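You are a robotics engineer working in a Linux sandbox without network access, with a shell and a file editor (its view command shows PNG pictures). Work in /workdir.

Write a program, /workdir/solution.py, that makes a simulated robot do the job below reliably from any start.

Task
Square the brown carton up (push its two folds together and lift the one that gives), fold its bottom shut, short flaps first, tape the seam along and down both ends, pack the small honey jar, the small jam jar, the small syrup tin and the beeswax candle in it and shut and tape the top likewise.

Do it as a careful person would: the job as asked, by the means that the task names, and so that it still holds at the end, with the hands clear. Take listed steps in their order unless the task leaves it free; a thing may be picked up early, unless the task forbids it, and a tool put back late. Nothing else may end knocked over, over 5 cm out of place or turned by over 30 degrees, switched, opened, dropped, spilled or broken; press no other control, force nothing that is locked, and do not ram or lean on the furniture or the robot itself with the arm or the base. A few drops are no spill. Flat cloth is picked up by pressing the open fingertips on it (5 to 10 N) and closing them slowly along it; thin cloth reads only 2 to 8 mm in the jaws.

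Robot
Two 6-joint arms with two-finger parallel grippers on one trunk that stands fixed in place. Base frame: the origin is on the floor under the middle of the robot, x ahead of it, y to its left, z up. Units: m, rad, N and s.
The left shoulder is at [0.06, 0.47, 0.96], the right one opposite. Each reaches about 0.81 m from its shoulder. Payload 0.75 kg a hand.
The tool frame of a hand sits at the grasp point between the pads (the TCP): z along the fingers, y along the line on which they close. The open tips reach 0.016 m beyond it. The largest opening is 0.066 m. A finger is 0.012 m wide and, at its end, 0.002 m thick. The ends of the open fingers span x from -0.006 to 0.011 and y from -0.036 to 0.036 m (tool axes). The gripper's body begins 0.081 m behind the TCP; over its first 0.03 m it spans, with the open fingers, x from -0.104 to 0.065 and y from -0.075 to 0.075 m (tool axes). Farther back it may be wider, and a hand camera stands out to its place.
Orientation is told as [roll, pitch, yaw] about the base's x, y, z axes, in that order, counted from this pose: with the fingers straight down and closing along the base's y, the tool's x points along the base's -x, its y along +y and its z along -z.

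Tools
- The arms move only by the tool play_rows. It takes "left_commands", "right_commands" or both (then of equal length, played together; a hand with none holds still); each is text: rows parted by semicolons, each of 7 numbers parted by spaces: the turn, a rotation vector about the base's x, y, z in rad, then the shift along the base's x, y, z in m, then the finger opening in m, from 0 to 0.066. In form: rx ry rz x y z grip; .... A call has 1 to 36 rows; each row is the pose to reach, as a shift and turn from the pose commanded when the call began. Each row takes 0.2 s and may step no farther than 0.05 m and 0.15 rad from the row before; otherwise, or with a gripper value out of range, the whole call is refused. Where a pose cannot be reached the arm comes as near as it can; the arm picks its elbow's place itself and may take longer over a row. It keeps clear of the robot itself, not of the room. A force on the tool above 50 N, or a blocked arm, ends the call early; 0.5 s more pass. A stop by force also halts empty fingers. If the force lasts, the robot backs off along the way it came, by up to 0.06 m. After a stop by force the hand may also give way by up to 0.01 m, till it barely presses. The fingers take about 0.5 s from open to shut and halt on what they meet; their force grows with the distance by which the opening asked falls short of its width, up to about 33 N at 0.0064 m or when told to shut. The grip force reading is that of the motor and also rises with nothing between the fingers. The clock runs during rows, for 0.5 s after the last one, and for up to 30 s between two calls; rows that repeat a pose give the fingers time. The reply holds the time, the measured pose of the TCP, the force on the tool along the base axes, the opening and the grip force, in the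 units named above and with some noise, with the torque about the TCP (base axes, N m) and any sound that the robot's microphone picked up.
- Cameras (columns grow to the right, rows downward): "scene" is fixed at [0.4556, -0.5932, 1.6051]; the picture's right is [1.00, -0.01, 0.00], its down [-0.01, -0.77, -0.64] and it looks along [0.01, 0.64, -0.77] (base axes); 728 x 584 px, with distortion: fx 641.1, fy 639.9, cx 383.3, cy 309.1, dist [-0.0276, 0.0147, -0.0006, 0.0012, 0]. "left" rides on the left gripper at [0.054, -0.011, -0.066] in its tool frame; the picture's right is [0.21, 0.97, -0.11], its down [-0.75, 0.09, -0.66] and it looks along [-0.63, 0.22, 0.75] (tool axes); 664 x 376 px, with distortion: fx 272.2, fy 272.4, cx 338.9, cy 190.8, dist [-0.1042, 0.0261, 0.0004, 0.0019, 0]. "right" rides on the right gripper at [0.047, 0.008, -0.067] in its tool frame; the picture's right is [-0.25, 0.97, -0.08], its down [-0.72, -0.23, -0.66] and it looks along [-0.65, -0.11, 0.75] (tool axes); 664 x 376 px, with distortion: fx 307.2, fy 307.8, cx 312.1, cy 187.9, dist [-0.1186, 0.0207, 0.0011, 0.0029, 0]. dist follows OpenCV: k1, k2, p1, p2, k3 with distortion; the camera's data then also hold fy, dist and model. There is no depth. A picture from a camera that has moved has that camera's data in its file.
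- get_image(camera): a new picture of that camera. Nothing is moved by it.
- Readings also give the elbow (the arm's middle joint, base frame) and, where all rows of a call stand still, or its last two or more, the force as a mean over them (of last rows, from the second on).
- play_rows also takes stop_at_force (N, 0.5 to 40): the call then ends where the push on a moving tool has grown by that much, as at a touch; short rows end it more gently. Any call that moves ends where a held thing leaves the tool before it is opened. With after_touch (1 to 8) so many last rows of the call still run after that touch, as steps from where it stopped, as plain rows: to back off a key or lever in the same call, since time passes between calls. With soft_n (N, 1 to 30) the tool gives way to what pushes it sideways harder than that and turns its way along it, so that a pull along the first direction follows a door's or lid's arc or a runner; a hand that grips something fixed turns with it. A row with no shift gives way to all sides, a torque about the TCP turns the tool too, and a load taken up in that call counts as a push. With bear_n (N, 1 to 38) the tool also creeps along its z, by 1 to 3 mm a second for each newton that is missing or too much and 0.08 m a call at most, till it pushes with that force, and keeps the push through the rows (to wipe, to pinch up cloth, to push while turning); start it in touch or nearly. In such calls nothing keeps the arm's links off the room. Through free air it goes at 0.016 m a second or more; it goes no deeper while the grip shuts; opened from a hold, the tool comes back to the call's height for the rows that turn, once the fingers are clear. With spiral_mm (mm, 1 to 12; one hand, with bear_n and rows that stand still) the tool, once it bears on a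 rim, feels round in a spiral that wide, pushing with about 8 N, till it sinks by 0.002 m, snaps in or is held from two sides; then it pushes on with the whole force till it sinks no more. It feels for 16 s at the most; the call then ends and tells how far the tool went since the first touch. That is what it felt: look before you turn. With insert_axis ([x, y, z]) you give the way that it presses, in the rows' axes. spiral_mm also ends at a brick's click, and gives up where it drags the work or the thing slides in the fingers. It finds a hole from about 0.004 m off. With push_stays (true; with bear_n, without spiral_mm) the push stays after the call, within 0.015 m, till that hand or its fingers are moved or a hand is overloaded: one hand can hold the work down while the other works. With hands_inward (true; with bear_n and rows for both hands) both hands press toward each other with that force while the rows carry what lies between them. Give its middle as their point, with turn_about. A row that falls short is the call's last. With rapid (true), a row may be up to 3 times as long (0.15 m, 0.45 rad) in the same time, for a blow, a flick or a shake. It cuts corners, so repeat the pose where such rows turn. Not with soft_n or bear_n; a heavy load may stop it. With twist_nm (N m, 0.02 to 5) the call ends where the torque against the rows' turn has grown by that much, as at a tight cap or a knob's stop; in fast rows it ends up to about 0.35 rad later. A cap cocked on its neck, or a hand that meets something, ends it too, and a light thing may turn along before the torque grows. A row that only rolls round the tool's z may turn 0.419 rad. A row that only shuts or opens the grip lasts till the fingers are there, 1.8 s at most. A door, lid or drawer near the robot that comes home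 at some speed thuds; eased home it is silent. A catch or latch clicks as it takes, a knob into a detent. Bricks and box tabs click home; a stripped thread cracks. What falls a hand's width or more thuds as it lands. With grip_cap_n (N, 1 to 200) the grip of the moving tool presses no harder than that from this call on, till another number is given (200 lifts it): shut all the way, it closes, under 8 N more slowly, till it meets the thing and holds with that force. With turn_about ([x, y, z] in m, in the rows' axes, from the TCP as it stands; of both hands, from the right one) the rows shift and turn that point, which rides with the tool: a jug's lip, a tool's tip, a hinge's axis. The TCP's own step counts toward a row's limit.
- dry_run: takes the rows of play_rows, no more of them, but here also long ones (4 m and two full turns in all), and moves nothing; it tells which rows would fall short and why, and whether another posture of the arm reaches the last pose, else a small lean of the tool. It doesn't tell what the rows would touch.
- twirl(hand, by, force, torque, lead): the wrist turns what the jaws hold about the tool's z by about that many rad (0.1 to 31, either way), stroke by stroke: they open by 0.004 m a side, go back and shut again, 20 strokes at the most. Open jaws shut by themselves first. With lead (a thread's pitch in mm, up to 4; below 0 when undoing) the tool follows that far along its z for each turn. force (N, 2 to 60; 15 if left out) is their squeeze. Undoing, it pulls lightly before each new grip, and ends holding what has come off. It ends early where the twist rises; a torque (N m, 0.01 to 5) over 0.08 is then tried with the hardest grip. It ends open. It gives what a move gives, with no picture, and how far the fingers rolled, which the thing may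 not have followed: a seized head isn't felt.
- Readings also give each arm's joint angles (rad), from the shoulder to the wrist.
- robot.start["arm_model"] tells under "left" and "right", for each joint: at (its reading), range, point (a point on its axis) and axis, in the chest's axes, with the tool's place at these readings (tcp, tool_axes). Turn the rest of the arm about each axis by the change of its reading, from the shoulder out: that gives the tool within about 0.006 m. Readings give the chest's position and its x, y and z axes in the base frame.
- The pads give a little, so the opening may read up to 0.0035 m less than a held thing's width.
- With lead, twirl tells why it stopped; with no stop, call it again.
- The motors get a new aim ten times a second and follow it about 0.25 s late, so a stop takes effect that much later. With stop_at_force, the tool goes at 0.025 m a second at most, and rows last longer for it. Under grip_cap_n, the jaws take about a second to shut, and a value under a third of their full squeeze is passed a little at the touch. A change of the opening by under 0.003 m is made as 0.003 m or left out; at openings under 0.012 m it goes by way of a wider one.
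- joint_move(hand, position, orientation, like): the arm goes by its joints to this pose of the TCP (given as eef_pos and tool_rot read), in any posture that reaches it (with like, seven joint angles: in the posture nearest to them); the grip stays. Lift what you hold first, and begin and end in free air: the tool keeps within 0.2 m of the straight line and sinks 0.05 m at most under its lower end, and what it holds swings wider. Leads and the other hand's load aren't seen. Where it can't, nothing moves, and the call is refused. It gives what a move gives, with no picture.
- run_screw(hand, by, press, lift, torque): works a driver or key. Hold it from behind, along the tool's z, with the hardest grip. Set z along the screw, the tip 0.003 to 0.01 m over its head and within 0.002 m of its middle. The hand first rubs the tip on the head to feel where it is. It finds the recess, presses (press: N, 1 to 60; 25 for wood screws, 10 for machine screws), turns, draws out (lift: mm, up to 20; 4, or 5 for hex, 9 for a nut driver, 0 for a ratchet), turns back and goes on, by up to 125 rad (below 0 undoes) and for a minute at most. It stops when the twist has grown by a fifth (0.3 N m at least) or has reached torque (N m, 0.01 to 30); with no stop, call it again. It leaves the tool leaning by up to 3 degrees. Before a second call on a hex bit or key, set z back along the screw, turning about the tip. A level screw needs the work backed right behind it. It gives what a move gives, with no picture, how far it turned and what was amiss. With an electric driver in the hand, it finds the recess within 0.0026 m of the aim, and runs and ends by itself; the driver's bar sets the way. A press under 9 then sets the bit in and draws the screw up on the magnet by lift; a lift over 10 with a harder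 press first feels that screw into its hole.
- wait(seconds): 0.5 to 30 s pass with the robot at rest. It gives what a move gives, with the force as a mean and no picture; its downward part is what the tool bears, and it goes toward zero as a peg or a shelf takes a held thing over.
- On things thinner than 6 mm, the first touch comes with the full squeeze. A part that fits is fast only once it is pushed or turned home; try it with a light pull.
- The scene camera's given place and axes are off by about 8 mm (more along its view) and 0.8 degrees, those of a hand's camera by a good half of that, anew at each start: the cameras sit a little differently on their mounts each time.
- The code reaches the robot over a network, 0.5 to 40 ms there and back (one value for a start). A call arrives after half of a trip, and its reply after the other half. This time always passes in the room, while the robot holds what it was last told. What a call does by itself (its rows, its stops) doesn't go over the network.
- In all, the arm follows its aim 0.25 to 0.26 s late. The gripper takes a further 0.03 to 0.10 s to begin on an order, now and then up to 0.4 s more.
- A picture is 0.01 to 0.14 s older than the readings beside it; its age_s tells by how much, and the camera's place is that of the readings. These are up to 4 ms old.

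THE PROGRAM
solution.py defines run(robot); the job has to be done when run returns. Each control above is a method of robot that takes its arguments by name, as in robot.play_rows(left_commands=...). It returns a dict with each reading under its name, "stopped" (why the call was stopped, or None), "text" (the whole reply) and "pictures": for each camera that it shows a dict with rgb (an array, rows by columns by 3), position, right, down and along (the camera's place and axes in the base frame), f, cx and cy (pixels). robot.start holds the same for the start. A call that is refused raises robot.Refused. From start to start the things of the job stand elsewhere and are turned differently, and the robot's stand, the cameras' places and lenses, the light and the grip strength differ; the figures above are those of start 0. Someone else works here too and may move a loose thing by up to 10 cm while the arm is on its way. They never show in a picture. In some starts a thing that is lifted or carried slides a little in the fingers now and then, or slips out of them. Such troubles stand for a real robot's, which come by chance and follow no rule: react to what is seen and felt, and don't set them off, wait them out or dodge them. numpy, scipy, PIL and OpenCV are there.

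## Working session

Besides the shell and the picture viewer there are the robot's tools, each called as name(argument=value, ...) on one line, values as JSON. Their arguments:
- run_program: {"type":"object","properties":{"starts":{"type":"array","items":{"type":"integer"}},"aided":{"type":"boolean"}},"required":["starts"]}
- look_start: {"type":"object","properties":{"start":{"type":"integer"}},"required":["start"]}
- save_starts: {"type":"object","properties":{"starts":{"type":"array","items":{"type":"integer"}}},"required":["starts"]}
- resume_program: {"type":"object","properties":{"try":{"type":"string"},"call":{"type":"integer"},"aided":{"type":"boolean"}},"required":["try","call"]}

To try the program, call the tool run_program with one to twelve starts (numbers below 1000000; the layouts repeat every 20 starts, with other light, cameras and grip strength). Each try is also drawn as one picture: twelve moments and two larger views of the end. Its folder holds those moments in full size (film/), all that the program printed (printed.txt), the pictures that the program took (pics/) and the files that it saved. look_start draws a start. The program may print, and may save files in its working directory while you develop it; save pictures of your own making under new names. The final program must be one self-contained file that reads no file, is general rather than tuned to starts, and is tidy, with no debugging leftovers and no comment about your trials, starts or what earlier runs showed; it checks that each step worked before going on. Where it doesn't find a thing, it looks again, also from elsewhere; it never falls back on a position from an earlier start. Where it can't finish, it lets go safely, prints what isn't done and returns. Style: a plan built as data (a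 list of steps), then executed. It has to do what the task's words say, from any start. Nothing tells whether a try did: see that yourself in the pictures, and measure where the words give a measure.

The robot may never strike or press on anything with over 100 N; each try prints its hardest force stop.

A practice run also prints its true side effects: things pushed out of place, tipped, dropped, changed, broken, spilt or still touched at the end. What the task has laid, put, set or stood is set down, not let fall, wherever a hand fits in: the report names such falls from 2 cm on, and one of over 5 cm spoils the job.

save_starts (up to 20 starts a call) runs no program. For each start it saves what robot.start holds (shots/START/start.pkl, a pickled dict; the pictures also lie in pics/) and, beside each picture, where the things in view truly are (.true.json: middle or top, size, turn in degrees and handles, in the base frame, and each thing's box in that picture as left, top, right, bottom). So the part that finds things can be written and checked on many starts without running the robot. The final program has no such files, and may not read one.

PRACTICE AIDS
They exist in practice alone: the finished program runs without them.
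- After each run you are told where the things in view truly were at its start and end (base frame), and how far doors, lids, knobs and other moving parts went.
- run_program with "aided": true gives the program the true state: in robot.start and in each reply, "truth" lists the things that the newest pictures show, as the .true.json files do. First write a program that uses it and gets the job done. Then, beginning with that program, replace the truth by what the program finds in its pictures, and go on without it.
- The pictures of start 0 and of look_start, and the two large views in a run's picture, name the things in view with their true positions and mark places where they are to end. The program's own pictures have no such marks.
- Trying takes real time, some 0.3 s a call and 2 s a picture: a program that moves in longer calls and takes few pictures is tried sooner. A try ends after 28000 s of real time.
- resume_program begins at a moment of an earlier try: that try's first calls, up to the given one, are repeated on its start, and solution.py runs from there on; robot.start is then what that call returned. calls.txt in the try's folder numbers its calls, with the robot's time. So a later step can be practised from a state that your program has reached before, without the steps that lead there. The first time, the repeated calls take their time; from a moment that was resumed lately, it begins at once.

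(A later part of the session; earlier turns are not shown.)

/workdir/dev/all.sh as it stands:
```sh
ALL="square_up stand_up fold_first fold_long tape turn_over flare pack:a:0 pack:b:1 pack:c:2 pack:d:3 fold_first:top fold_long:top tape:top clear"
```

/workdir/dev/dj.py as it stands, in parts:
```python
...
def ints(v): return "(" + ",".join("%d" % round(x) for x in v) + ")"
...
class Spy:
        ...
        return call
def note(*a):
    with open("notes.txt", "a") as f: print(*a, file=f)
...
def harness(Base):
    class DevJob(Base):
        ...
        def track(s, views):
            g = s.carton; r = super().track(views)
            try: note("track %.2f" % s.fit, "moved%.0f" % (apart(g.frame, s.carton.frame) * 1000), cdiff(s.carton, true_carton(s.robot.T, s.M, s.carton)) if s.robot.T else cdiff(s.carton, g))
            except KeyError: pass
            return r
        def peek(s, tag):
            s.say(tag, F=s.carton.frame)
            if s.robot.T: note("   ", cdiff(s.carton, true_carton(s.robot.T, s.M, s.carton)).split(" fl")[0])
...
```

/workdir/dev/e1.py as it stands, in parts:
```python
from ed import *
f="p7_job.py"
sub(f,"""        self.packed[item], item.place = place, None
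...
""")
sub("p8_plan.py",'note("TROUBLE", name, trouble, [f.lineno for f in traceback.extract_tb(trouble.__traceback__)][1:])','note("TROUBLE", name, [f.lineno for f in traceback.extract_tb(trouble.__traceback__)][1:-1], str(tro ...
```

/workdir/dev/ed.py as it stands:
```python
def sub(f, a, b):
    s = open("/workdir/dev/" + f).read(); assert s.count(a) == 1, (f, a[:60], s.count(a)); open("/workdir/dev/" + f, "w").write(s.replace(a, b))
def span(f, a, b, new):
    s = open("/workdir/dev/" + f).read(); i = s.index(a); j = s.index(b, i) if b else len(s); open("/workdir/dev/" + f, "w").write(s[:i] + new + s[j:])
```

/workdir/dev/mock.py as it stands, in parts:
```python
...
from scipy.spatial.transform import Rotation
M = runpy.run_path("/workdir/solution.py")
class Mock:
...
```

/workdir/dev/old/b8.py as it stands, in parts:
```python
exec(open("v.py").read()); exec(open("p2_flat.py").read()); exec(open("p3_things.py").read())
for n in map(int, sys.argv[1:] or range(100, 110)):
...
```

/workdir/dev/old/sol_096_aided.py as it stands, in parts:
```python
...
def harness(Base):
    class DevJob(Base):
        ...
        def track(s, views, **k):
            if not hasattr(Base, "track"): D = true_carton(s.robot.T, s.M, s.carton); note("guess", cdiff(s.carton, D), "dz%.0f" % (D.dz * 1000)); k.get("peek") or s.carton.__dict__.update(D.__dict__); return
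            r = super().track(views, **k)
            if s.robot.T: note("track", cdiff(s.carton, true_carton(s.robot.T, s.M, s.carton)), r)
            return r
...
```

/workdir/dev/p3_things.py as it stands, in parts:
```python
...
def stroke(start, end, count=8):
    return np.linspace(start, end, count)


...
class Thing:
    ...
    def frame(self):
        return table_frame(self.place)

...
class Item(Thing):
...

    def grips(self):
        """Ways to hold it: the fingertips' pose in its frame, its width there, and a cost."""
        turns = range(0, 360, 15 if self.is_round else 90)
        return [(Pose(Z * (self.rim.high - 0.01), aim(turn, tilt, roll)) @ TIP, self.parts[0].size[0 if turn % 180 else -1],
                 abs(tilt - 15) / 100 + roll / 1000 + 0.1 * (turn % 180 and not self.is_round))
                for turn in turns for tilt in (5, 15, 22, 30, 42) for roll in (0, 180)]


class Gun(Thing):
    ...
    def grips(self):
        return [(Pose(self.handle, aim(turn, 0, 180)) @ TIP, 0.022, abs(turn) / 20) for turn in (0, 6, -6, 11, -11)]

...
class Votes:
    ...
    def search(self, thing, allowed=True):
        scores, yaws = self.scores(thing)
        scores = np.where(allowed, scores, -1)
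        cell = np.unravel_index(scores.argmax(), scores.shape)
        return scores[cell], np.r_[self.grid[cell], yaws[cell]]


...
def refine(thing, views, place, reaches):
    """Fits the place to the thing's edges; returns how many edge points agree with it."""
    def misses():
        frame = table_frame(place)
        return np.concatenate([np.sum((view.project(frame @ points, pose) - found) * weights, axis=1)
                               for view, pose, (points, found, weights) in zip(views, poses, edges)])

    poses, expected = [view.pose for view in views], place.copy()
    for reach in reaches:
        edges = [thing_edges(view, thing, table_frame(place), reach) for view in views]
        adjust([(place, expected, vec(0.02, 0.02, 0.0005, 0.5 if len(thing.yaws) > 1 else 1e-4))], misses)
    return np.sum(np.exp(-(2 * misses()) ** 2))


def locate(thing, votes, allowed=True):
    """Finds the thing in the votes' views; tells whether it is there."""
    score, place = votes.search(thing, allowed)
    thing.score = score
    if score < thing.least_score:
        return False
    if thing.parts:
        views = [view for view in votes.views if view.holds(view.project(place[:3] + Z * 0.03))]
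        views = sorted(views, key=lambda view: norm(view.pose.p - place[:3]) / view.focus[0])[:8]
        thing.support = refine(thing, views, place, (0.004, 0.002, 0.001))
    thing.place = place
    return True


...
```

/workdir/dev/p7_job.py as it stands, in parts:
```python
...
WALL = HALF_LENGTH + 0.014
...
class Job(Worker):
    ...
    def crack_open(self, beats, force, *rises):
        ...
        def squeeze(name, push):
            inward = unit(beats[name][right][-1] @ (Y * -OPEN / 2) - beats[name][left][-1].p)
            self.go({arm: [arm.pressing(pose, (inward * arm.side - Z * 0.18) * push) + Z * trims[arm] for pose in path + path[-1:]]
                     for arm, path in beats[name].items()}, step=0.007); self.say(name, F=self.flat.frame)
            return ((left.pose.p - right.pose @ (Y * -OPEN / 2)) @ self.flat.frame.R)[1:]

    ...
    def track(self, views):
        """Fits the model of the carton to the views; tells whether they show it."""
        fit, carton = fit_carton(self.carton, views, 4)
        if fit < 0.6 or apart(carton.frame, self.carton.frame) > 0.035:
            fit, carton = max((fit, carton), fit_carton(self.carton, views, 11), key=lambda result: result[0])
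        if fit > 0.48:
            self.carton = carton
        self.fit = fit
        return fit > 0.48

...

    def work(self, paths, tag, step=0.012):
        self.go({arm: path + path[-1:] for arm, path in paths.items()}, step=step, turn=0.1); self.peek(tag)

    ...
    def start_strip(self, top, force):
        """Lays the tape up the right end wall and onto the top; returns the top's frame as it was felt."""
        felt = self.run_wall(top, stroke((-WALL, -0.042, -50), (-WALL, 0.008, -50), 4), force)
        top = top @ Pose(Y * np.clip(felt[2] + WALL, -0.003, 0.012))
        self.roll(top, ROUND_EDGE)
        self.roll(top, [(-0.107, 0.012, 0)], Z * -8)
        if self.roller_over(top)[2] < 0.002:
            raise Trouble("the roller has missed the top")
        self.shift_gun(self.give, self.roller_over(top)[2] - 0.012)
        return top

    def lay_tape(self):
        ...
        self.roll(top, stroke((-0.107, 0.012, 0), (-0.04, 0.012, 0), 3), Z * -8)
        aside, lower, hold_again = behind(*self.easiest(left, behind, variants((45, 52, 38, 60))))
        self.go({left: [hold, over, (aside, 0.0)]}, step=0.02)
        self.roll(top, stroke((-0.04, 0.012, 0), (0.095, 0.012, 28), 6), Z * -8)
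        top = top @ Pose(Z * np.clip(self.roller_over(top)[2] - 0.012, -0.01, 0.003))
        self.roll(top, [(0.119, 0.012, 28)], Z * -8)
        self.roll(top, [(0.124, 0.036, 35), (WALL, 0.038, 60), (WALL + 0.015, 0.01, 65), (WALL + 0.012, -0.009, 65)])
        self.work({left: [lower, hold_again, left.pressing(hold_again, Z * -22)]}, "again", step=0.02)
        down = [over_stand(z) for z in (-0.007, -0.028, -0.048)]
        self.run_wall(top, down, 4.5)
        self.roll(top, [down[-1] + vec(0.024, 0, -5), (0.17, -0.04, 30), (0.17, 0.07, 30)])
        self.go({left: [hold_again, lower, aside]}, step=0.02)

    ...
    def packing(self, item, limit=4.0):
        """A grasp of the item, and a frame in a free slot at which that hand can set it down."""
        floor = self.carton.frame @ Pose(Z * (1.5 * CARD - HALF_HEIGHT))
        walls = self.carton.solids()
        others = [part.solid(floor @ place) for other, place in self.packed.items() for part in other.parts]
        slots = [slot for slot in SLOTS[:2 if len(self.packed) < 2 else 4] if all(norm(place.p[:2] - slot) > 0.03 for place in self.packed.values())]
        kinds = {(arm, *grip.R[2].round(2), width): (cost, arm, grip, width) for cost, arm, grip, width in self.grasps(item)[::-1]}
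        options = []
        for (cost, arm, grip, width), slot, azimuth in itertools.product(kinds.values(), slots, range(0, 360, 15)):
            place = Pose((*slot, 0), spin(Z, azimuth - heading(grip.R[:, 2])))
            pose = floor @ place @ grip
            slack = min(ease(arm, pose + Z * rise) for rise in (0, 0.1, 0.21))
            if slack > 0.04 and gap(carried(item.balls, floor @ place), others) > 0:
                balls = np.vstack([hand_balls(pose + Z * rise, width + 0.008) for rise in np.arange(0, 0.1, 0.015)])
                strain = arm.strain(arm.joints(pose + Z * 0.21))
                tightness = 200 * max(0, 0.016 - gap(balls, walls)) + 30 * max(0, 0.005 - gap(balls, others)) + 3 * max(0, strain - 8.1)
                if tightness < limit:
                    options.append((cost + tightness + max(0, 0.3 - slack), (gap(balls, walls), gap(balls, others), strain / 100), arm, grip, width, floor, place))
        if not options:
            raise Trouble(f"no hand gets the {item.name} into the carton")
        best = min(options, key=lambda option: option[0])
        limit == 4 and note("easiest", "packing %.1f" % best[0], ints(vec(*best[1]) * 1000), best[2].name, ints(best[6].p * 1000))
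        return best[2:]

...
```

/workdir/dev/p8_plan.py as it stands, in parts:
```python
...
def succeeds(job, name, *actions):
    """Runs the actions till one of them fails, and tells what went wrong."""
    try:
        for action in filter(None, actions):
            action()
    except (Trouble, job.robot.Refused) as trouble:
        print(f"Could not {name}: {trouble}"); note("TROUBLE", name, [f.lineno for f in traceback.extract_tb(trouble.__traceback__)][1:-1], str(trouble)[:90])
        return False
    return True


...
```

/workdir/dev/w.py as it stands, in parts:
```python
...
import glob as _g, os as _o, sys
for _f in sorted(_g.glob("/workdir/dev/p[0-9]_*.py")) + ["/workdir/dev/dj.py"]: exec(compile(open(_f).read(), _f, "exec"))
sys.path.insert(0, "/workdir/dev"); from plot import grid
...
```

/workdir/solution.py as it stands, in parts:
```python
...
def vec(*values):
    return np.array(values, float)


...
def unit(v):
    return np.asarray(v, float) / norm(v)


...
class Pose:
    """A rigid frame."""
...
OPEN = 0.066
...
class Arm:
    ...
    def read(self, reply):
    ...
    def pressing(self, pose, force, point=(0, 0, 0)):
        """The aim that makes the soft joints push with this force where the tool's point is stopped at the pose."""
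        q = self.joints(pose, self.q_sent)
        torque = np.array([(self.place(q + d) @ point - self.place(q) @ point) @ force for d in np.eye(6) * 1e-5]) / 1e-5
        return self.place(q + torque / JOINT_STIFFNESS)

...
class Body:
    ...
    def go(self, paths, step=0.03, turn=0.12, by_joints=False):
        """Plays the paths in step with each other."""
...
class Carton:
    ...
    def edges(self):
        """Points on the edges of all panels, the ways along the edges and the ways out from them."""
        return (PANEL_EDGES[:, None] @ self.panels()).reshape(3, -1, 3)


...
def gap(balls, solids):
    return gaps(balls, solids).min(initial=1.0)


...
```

View /workdir/runs/103_start411/film.png

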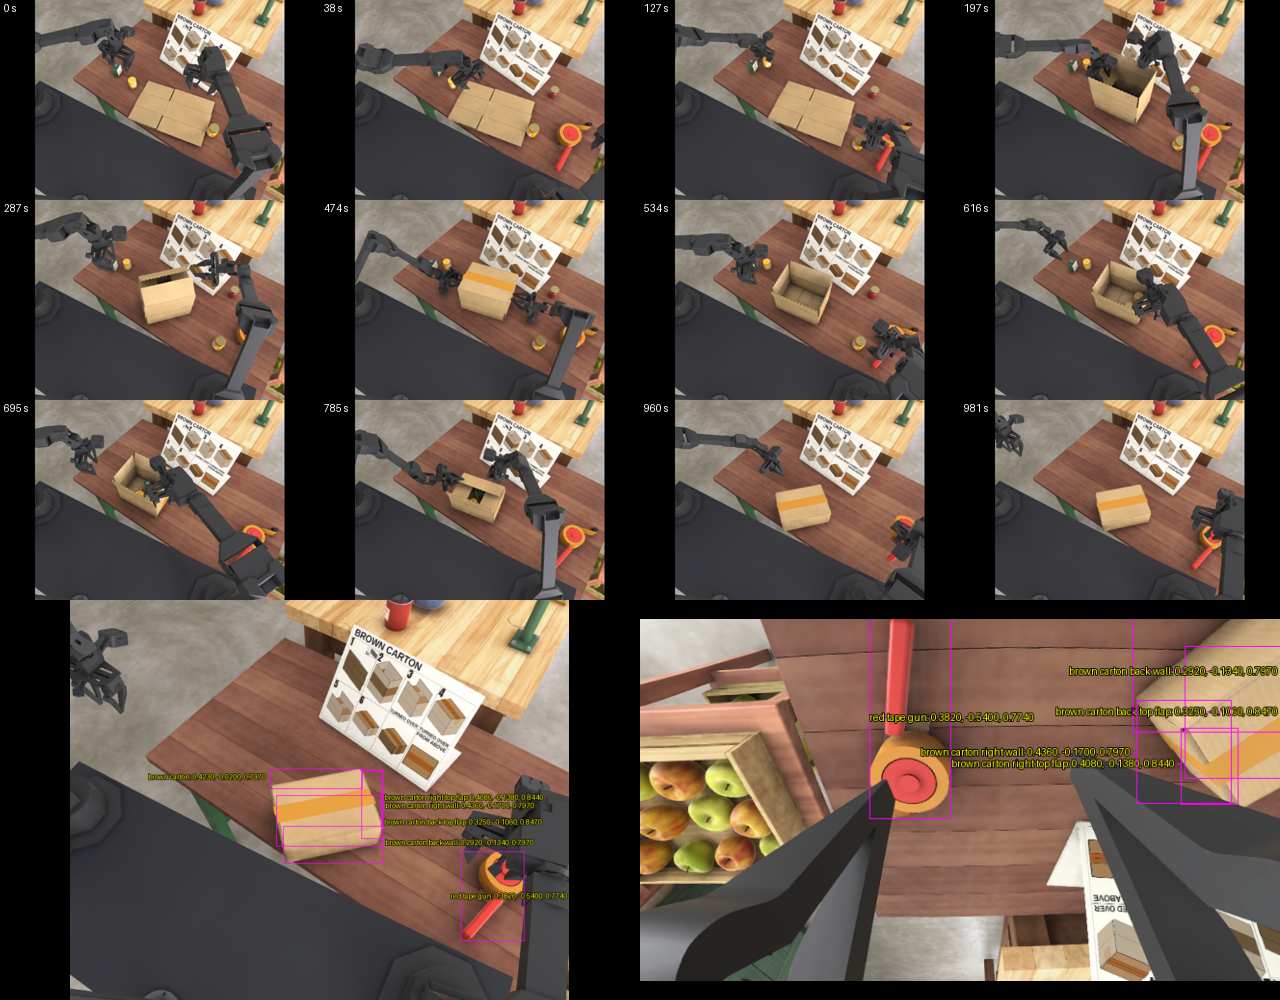

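```bash
cd /workdir/dev; cat > /tmp/e4.py <<'E'
from ed import *
import re
f = "p7_job.py"
sub("p3_things.py", "0.022, abs(turn) / 20) for turn", "0.022, abs(turn) / (5 if self.home else 20)) for turn")
sub("p3_things.py", '''    def grips(self):
        return [(Pose(self.handle''', '''    def grips(self):
        """Jaws that stand askew turn it as they shut, which is the less welcome once it has been used."""
        return [(Pose(self.handle''')
sub(f, '''            inward = unit(beats[name][right][-1] @ (Y * -OPEN / 2) - beats[name][left][-1].p)
            self.go({arm: [arm.pressing(pose, (inward * arm.side - Z * 0.18) * push)''', '''            inward = {left: -self.flat.frame.R[:, 1], right: unit(beats[name][left][-1].p - beats[name][right][-1] @ (Y * -OPEN / 2))}
            self.go({arm: [arm.pressing(pose, (inward[arm] - Z * 0.18) * push)''')
sub(f, "stroke((-WALL, -0.042, -50), (-WALL, 0.008, -50), 4)", "stroke((-WALL, -0.04, -50), (-WALL, 0.008, -50), 4)")
sub(f, "(-0.007, -0.028, -0.048)", "(-0.007, -0.027, -0.046)")
# tags out of work()
s = open(f).read()
s, n = re.subn(r'(self\.work\(.*?), "[a-z 0-9]+"(?=[,)])', r'\1', s); print(n)
s = s.replace("def work(self, paths, tag, step=0.012):", 'def work(self, paths, step=0.012):\n        """Goes along the paths at a pace fit for touching things."""').replace("turn=0.1); self.peek(tag)", "turn=0.1); self.peek()")
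s = re.sub(r'(self\.work\(\{.*\}), (0\.0\d+)\)', r'\1, step=\2)', s)
s = s.replace("(gap(balls, walls), gap(balls, others), strain / 100), ", "")
s = s.replace('''        best = min(options, key=lambda option: option[0])
        limit == 4 and note("easiest", "packing %.1f" % best[0], ints(vec(*best[1]) * 1000), best[2].name, ints(best[6].p * 1000))
        return best[2:]''', '''        return min(options, key=lambda option: option[0])[1:]''')
s = s.replace('''        self.fit = fit
''', '''        note("fit %.2f" % fit)
''')
open(f, "w").write(s)
sub("dj.py", '''note("track %.2f" % s.fit, ''', '''note("track", ''')
sub("dj.py", '''        def peek(s, tag):
''', '''        def peek(s, tag=None):
            tag = tag or "%s:%d" % [(f.name, f.lineno) for f in traceback.extract_stack()][-3]
''')
sub("p3_things.py", "thing.support = refine(", "refine(")
sub("p3_things.py", '''"""Fits the place to the thing's edges; returns how many edge points agree with it."""''', '''"""Fits the place to the thing's edges."""''')
sub("p3_things.py", '''    return np.sum(np.exp(-(2 * misses()) ** 2))
''', "")
sub("p3_things.py", '''    score, place = votes.search(thing, allowed)
    thing.score = score
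''', '''    score, place = votes.search(thing, allowed); note_score(thing, score)
''')
sub("dj.py", "def note(*a):", "def note_score(thing, score): thing.score = score\ndef note(*a):")
sub("p8_plan.py", "except (Trouble, job.robot.Refused) as trouble", "except (Trouble, job.robot.Refused, ValueError) as trouble")
E
PYTHONPATH=. python3 /tmp/e4.py; cat > mkf <<'E'
#!/usr/bin/env python3
"""the final build: the parts without the notes; mkf [target]"""
import glob, re, sys
s = "".join(open(f).read() for f in sorted(glob.glob("/workdir/dev/p[0-9]_*.py")))
D = r"(?:self\.(?:say|mark|peek|gunsay)|note|note_score)\("
s = re.sub(r"(?m)^ *(?:else: )?" + D + r".*\n", "", s)
s = re.sub(r"(?m); " + D + r".*$", "", s)
open(sys.argv[1] if len(sys.argv) > 1 else "/workdir/solution.py", "w").write(s)
compile(s, "final", "exec"); print(s.count("\n"), "lines; longest", sorted(map(len, s.split("\n")))[-5:])
E
chmod +x mkf; ./mkf /tmp/final.py; grep -n "; [a-z]*[.(]\|note\|ints(\|traceback" /tmp/final.py | grep -v '"""\|joints(\|points(' | head; python3 -m pyflakes /tmp/final.py 2>&1 | head; grep -n "self.work" p7_job.py | grep '"' | cut -c1-160; cat p2_flat.py
```

```text
21
2141 lines; longest [149, 150, 151, 152, 152]
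python3.13: No module named pyflakes


def cardness(tones):
    """How much the tones look like card that faces up, from 0 to 1."""
    off = (tones - CARD_TONE) / vec(0.035, 0.04, 0.25)
    return np.exp(-0.5 * np.sum(off * off, axis=-1) ** 2)


def greyness(tones):
    """Whether the tones may be the robot's own."""
    return np.hypot(tones[..., 0], tones[..., 1]) < 0.15


def lattice(*axes):
    return np.stack(np.meshgrid(*axes, indexing="ij"), -1)


def adjust(unknowns, misses, rounds=2):
    """Robust least squares, in place. Unknowns are (values, expected values, spreads); misses count in their spreads."""
    for _ in range(rounds):
        base, slopes = misses(), []
        for values, _, spreads in unknowns:
            for i, spread in enumerate(spreads):
                values[i] += spread * 1e-3
                slopes.append((misses() - base) * 1e3)
                values[i] -= spread * 1e-3
        slopes = np.array(slopes)
        weighted = slopes / (1 + (2 * base) ** 2)
        drift = np.concatenate([(values - expected) / spreads for values, expected, spreads in unknowns])
        steps = np.linalg.solve(weighted @ slopes.T + np.eye(len(drift)), -weighted @ base - drift)
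        for values, _, spreads in unknowns:
            values += steps[:len(values)] * spreads
            steps = steps[len(values):]


# ---------------------------------------------------------------- the flat carton, and calibration on it

TABLE_GUESS = 0.74
ARM_SPREAD = np.r_[np.radians([1, 0.5, 0.5, 3, 2, 2, 0.5, 0.5, 0.5]), 0.003, 0.003, 0.003]
HAND_CAMERA_SPREAD = np.r_[0.003, 0.003, 0.006, [rad(0.3)] * 3]
SCENE_CAMERA_SPREAD = np.r_[0.005, 0.005, 0.01, [rad(0.5)] * 3]


def flat_outline():
    """Points on the upper edges of the flat carton and the ways out from them, in the frame of its lowest wall."""
    edges = [((-0.045, -0.29), (0.045, -0.29), -Y), ((-0.045, 0.12), (0.045, 0.12), Y)]
    for s in (-1, 1):
        edges += [((0.137 * s, -0.28), (0.137 * s, -0.06), X * s), ((0.1333 * s, -0.04), (0.1333 * s, 0.11), X * s),
                  ((0.06 * s, -0.288), (0.128 * s, -0.288), -Y), ((0.06 * s, 0.118), (0.125 * s, 0.118), Y),
                  ((0.06 * s, -0.052), (0.128 * s, -0.052), Y)]
    points = [(x, y, np.interp(y, (-0.29, -0.051, -0.049, 0.12), (0.0131, 0.0134, 0.013, 0.0077)), *out)
              for a, b, out in edges for x, y in np.linspace(a, b, round(norm(np.subtract(a, b)) / 0.012) + 1)]
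    return np.hsplit(np.array(points), 2)


def table_frame(place):
    x, y, z, yaw = place
    return Pose((x, y, z), rotv(Z * yaw))


def across(view, points, along, out):
    """Pixels of edge points, and unit steps in the picture across the edge toward its outside."""
    pose = view.pose
    pixels = view.project(points, pose)
    run = view.project(points + along * 1e-4, pose) - pixels
    normals = run[:, ::-1] * (1, -1) / (np.linalg.norm(run, axis=1, keepdims=True) + 1e-12)
    outward = np.sum((view.project(points + out * 1e-4, pose) - pixels) * normals, axis=1, keepdims=True)
    return pixels, normals * np.sign(outward)


def learn_cast(camera, views):
    """The card is the one large patch of even light brown ahead of the robot; its tone tells the camera's cast."""
    grid = lattice(np.arange(0.25, 0.65, 0.01), np.arange(-0.3, 0.3, 0.01), [TABLE_GUESS]).reshape(-1, 3)
    samples = []
    for view in views:
        pixels = view.project(grid)
        samples.append(view.tones(pixels[view.holds(pixels)]) + camera.cast - CARD_TONE)
    samples = np.vstack(samples)
    samples = samples[np.all(np.abs(samples) < (0.17, 0.15, 0.3), axis=1)]
    if len(samples) < 100:
        return False
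    scaled = samples / (0.012, 0.012, 0.12)
    crowd = max((np.sum((scaled - trial) ** 2, axis=1) < 1 for trial in scaled[::len(scaled) // 100]), key=np.sum)
    camera.cast = samples[crowd].mean(axis=0)
    return crowd.sum() > 80


def rough_flat(views):
    """Slides and turns the flat carton's rectangle over a map of where the pictures show card."""
    cell = 0.01
    grid = lattice(np.arange(0.1, 0.85, cell), np.arange(-0.55, 0.55, cell), [TABLE_GUESS + 0.01])[:, :, 0]
    card, seen = np.zeros(grid.shape[:2]), np.zeros(grid.shape[:2])
    for view in views:
        pixels = view.project(grid)
        tones = view.tones(pixels)
        shown = view.holds(pixels) & ~greyness(tones)
        card += shown * cardness(tones)
        seen += shown
    votes = (card - 0.4 * seen) / (seen + 1)
    window = lattice(np.arange(-26, 27) * cell, np.arange(-26, 27) * cell, [0])[:, :, 0]
    best = (-1, None)
    for yaw in range(-88, 90, 4):
        inside = np.all(np.abs(window @ spin(Z, yaw)) < (0.135, 0.205, 1), axis=-1)
        score = cv2.filter2D(votes, -1, inside / inside.sum(), borderType=cv2.BORDER_CONSTANT)
        if score.max() > best[0]:
            middle = grid[np.unravel_index(score.argmax(), score.shape)]
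            best = (score.max(), np.r_[middle + spin(Z, yaw) @ vec(0, 0.085, -0.01), rad(yaw)])
    return best


def flat_edges(view, frame, reach):
    """Where the card ends in the picture, within reach of each point of the outline."""
    points, out = flat_outline()
    world, out = frame @ points, out @ frame.R.T
    pixels, normals = across(view, world, np.cross(out, Z), out)
    scale = np.sum((view.project(world + out * 1e-3) - pixels) * normals, axis=1) / 1e-3
    offsets = np.linspace(-1, 1, 61) * (reach * scale + 5)[:, None]
    line = pixels[:, None] + offsets[..., None] * normals[:, None]
    tones = view.tones(line)
    card = cardness(tones) * view.holds(line)
    end = np.cumsum(card - 0.5, axis=1).argmax(axis=1)
    rough = line[np.arange(len(line)), end]
    close = rough[:, None] + np.arange(-3.5, 3.6, 0.25)[:, None] * normals[:, None]
    light = np.exp(view.tones(close)[..., 2])
    drop = light[:, :-4] - light[:, 4:]
    found = close[np.arange(len(line)), drop.argmax(axis=1) + 2]
    beyond = found[:, None] + vec(3, 5, 8)[:, None] * normals[:, None]
    good = (view.holds(pixels) & view.holds(beyond).all(axis=1) & (end > 5) & (end < 58) & (drop.max(axis=1) > 0.04)
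            & (cardness(view.tones(found - 4 * normals)) > 0.5) & ~greyness(view.tones(beyond)).any(axis=1) & (scale > 250))
    if reach > 0.008:
        good &= np.abs(points[:, 1] + 0.052) > 1e-4
    cut_face = np.sum((view.project(world - Z * 0.004) - pixels) * normals, axis=1).clip(0)
    return points[good], found[good], (normals / np.hypot(1.5 + reach * scale / 2, cut_face)[:, None])[good]


def fit_flat(views, place, cameras=()):
    """Fits the flat carton's place to its outline in all the views; with cameras, also its height and their and their arms' errors."""
    unknowns = [(place, place.copy(), vec(0.1, 0.1, 0.01 if cameras else 1e-5, 0.5))]
    for camera in cameras:
        unknowns.append((camera.errors, 0, HAND_CAMERA_SPREAD if camera.arm else SCENE_CAMERA_SPREAD))
        if camera.arm:
            unknowns.append((camera.arm.errors, 0, ARM_SPREAD))

    def misses():
        frame = table_frame(place)
        return np.concatenate([np.sum((view.project(frame @ points) - found) * weights, axis=1)
                               for view, (points, found, weights) in zip(views, edges)])

    for reach in (0.06, 0.04, 0.02, 0.01, 0.005, 0.002, 0.0, 0.0):
        edges = [flat_edges(view, table_frame(place), reach) for view in views]
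        adjust(unknowns, misses)
    return edges, misses()
```

```bash
cd /workdir/dev; cat > /tmp/e5.py <<'E'
from ed import *
sub("p2_flat.py", '''    if len(samples) < 100:
        return False
    scaled = samples / (0.012, 0.012, 0.12)
    crowd = max((np.sum((scaled - trial) ** 2, axis=1) < 1 for trial in scaled[::len(scaled) // 100]), key=np.sum)
    camera.cast = samples[crowd].mean(axis=0)
    return crowd.sum() > 80
''', '''    if len(samples) >= 100:
        scaled = samples / (0.012, 0.012, 0.12)
        crowd = max((np.sum((scaled - trial) ** 2, axis=1) < 1 for trial in scaled[::len(scaled) // 100]), key=np.sum)
        camera.cast = samples[crowd].mean(axis=0)
''')
E
PYTHONPATH=. python3 /tmp/e5.py; . ./all.sh; python3 mj.py "$ALL" 14 9 | grep -v packing | cut -c1-200; ./mkd
```

```text
14 ok 816s/14s syr(39,31)(32,36) tap(42,-42)(43,-43) hon(28,26)(44,-7) jam(54,-31)(38,-11) syr(32,36)(45,6) can(30,-29)(38,-5) tap(42,-43)(42,-43)
9 ok 822s/14s hon(39,23)(50,35) jam(47,24)(59,33) syr(37,-34)(31,-42) tap(48,-53)(48,-53) hon(50,35)(44,-7) jam(59,33)(38,1) syr(30,-42)(45,-6) can(49,-38)(38,-5) tap(48,-53)(48,-53)
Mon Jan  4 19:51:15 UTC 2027
```

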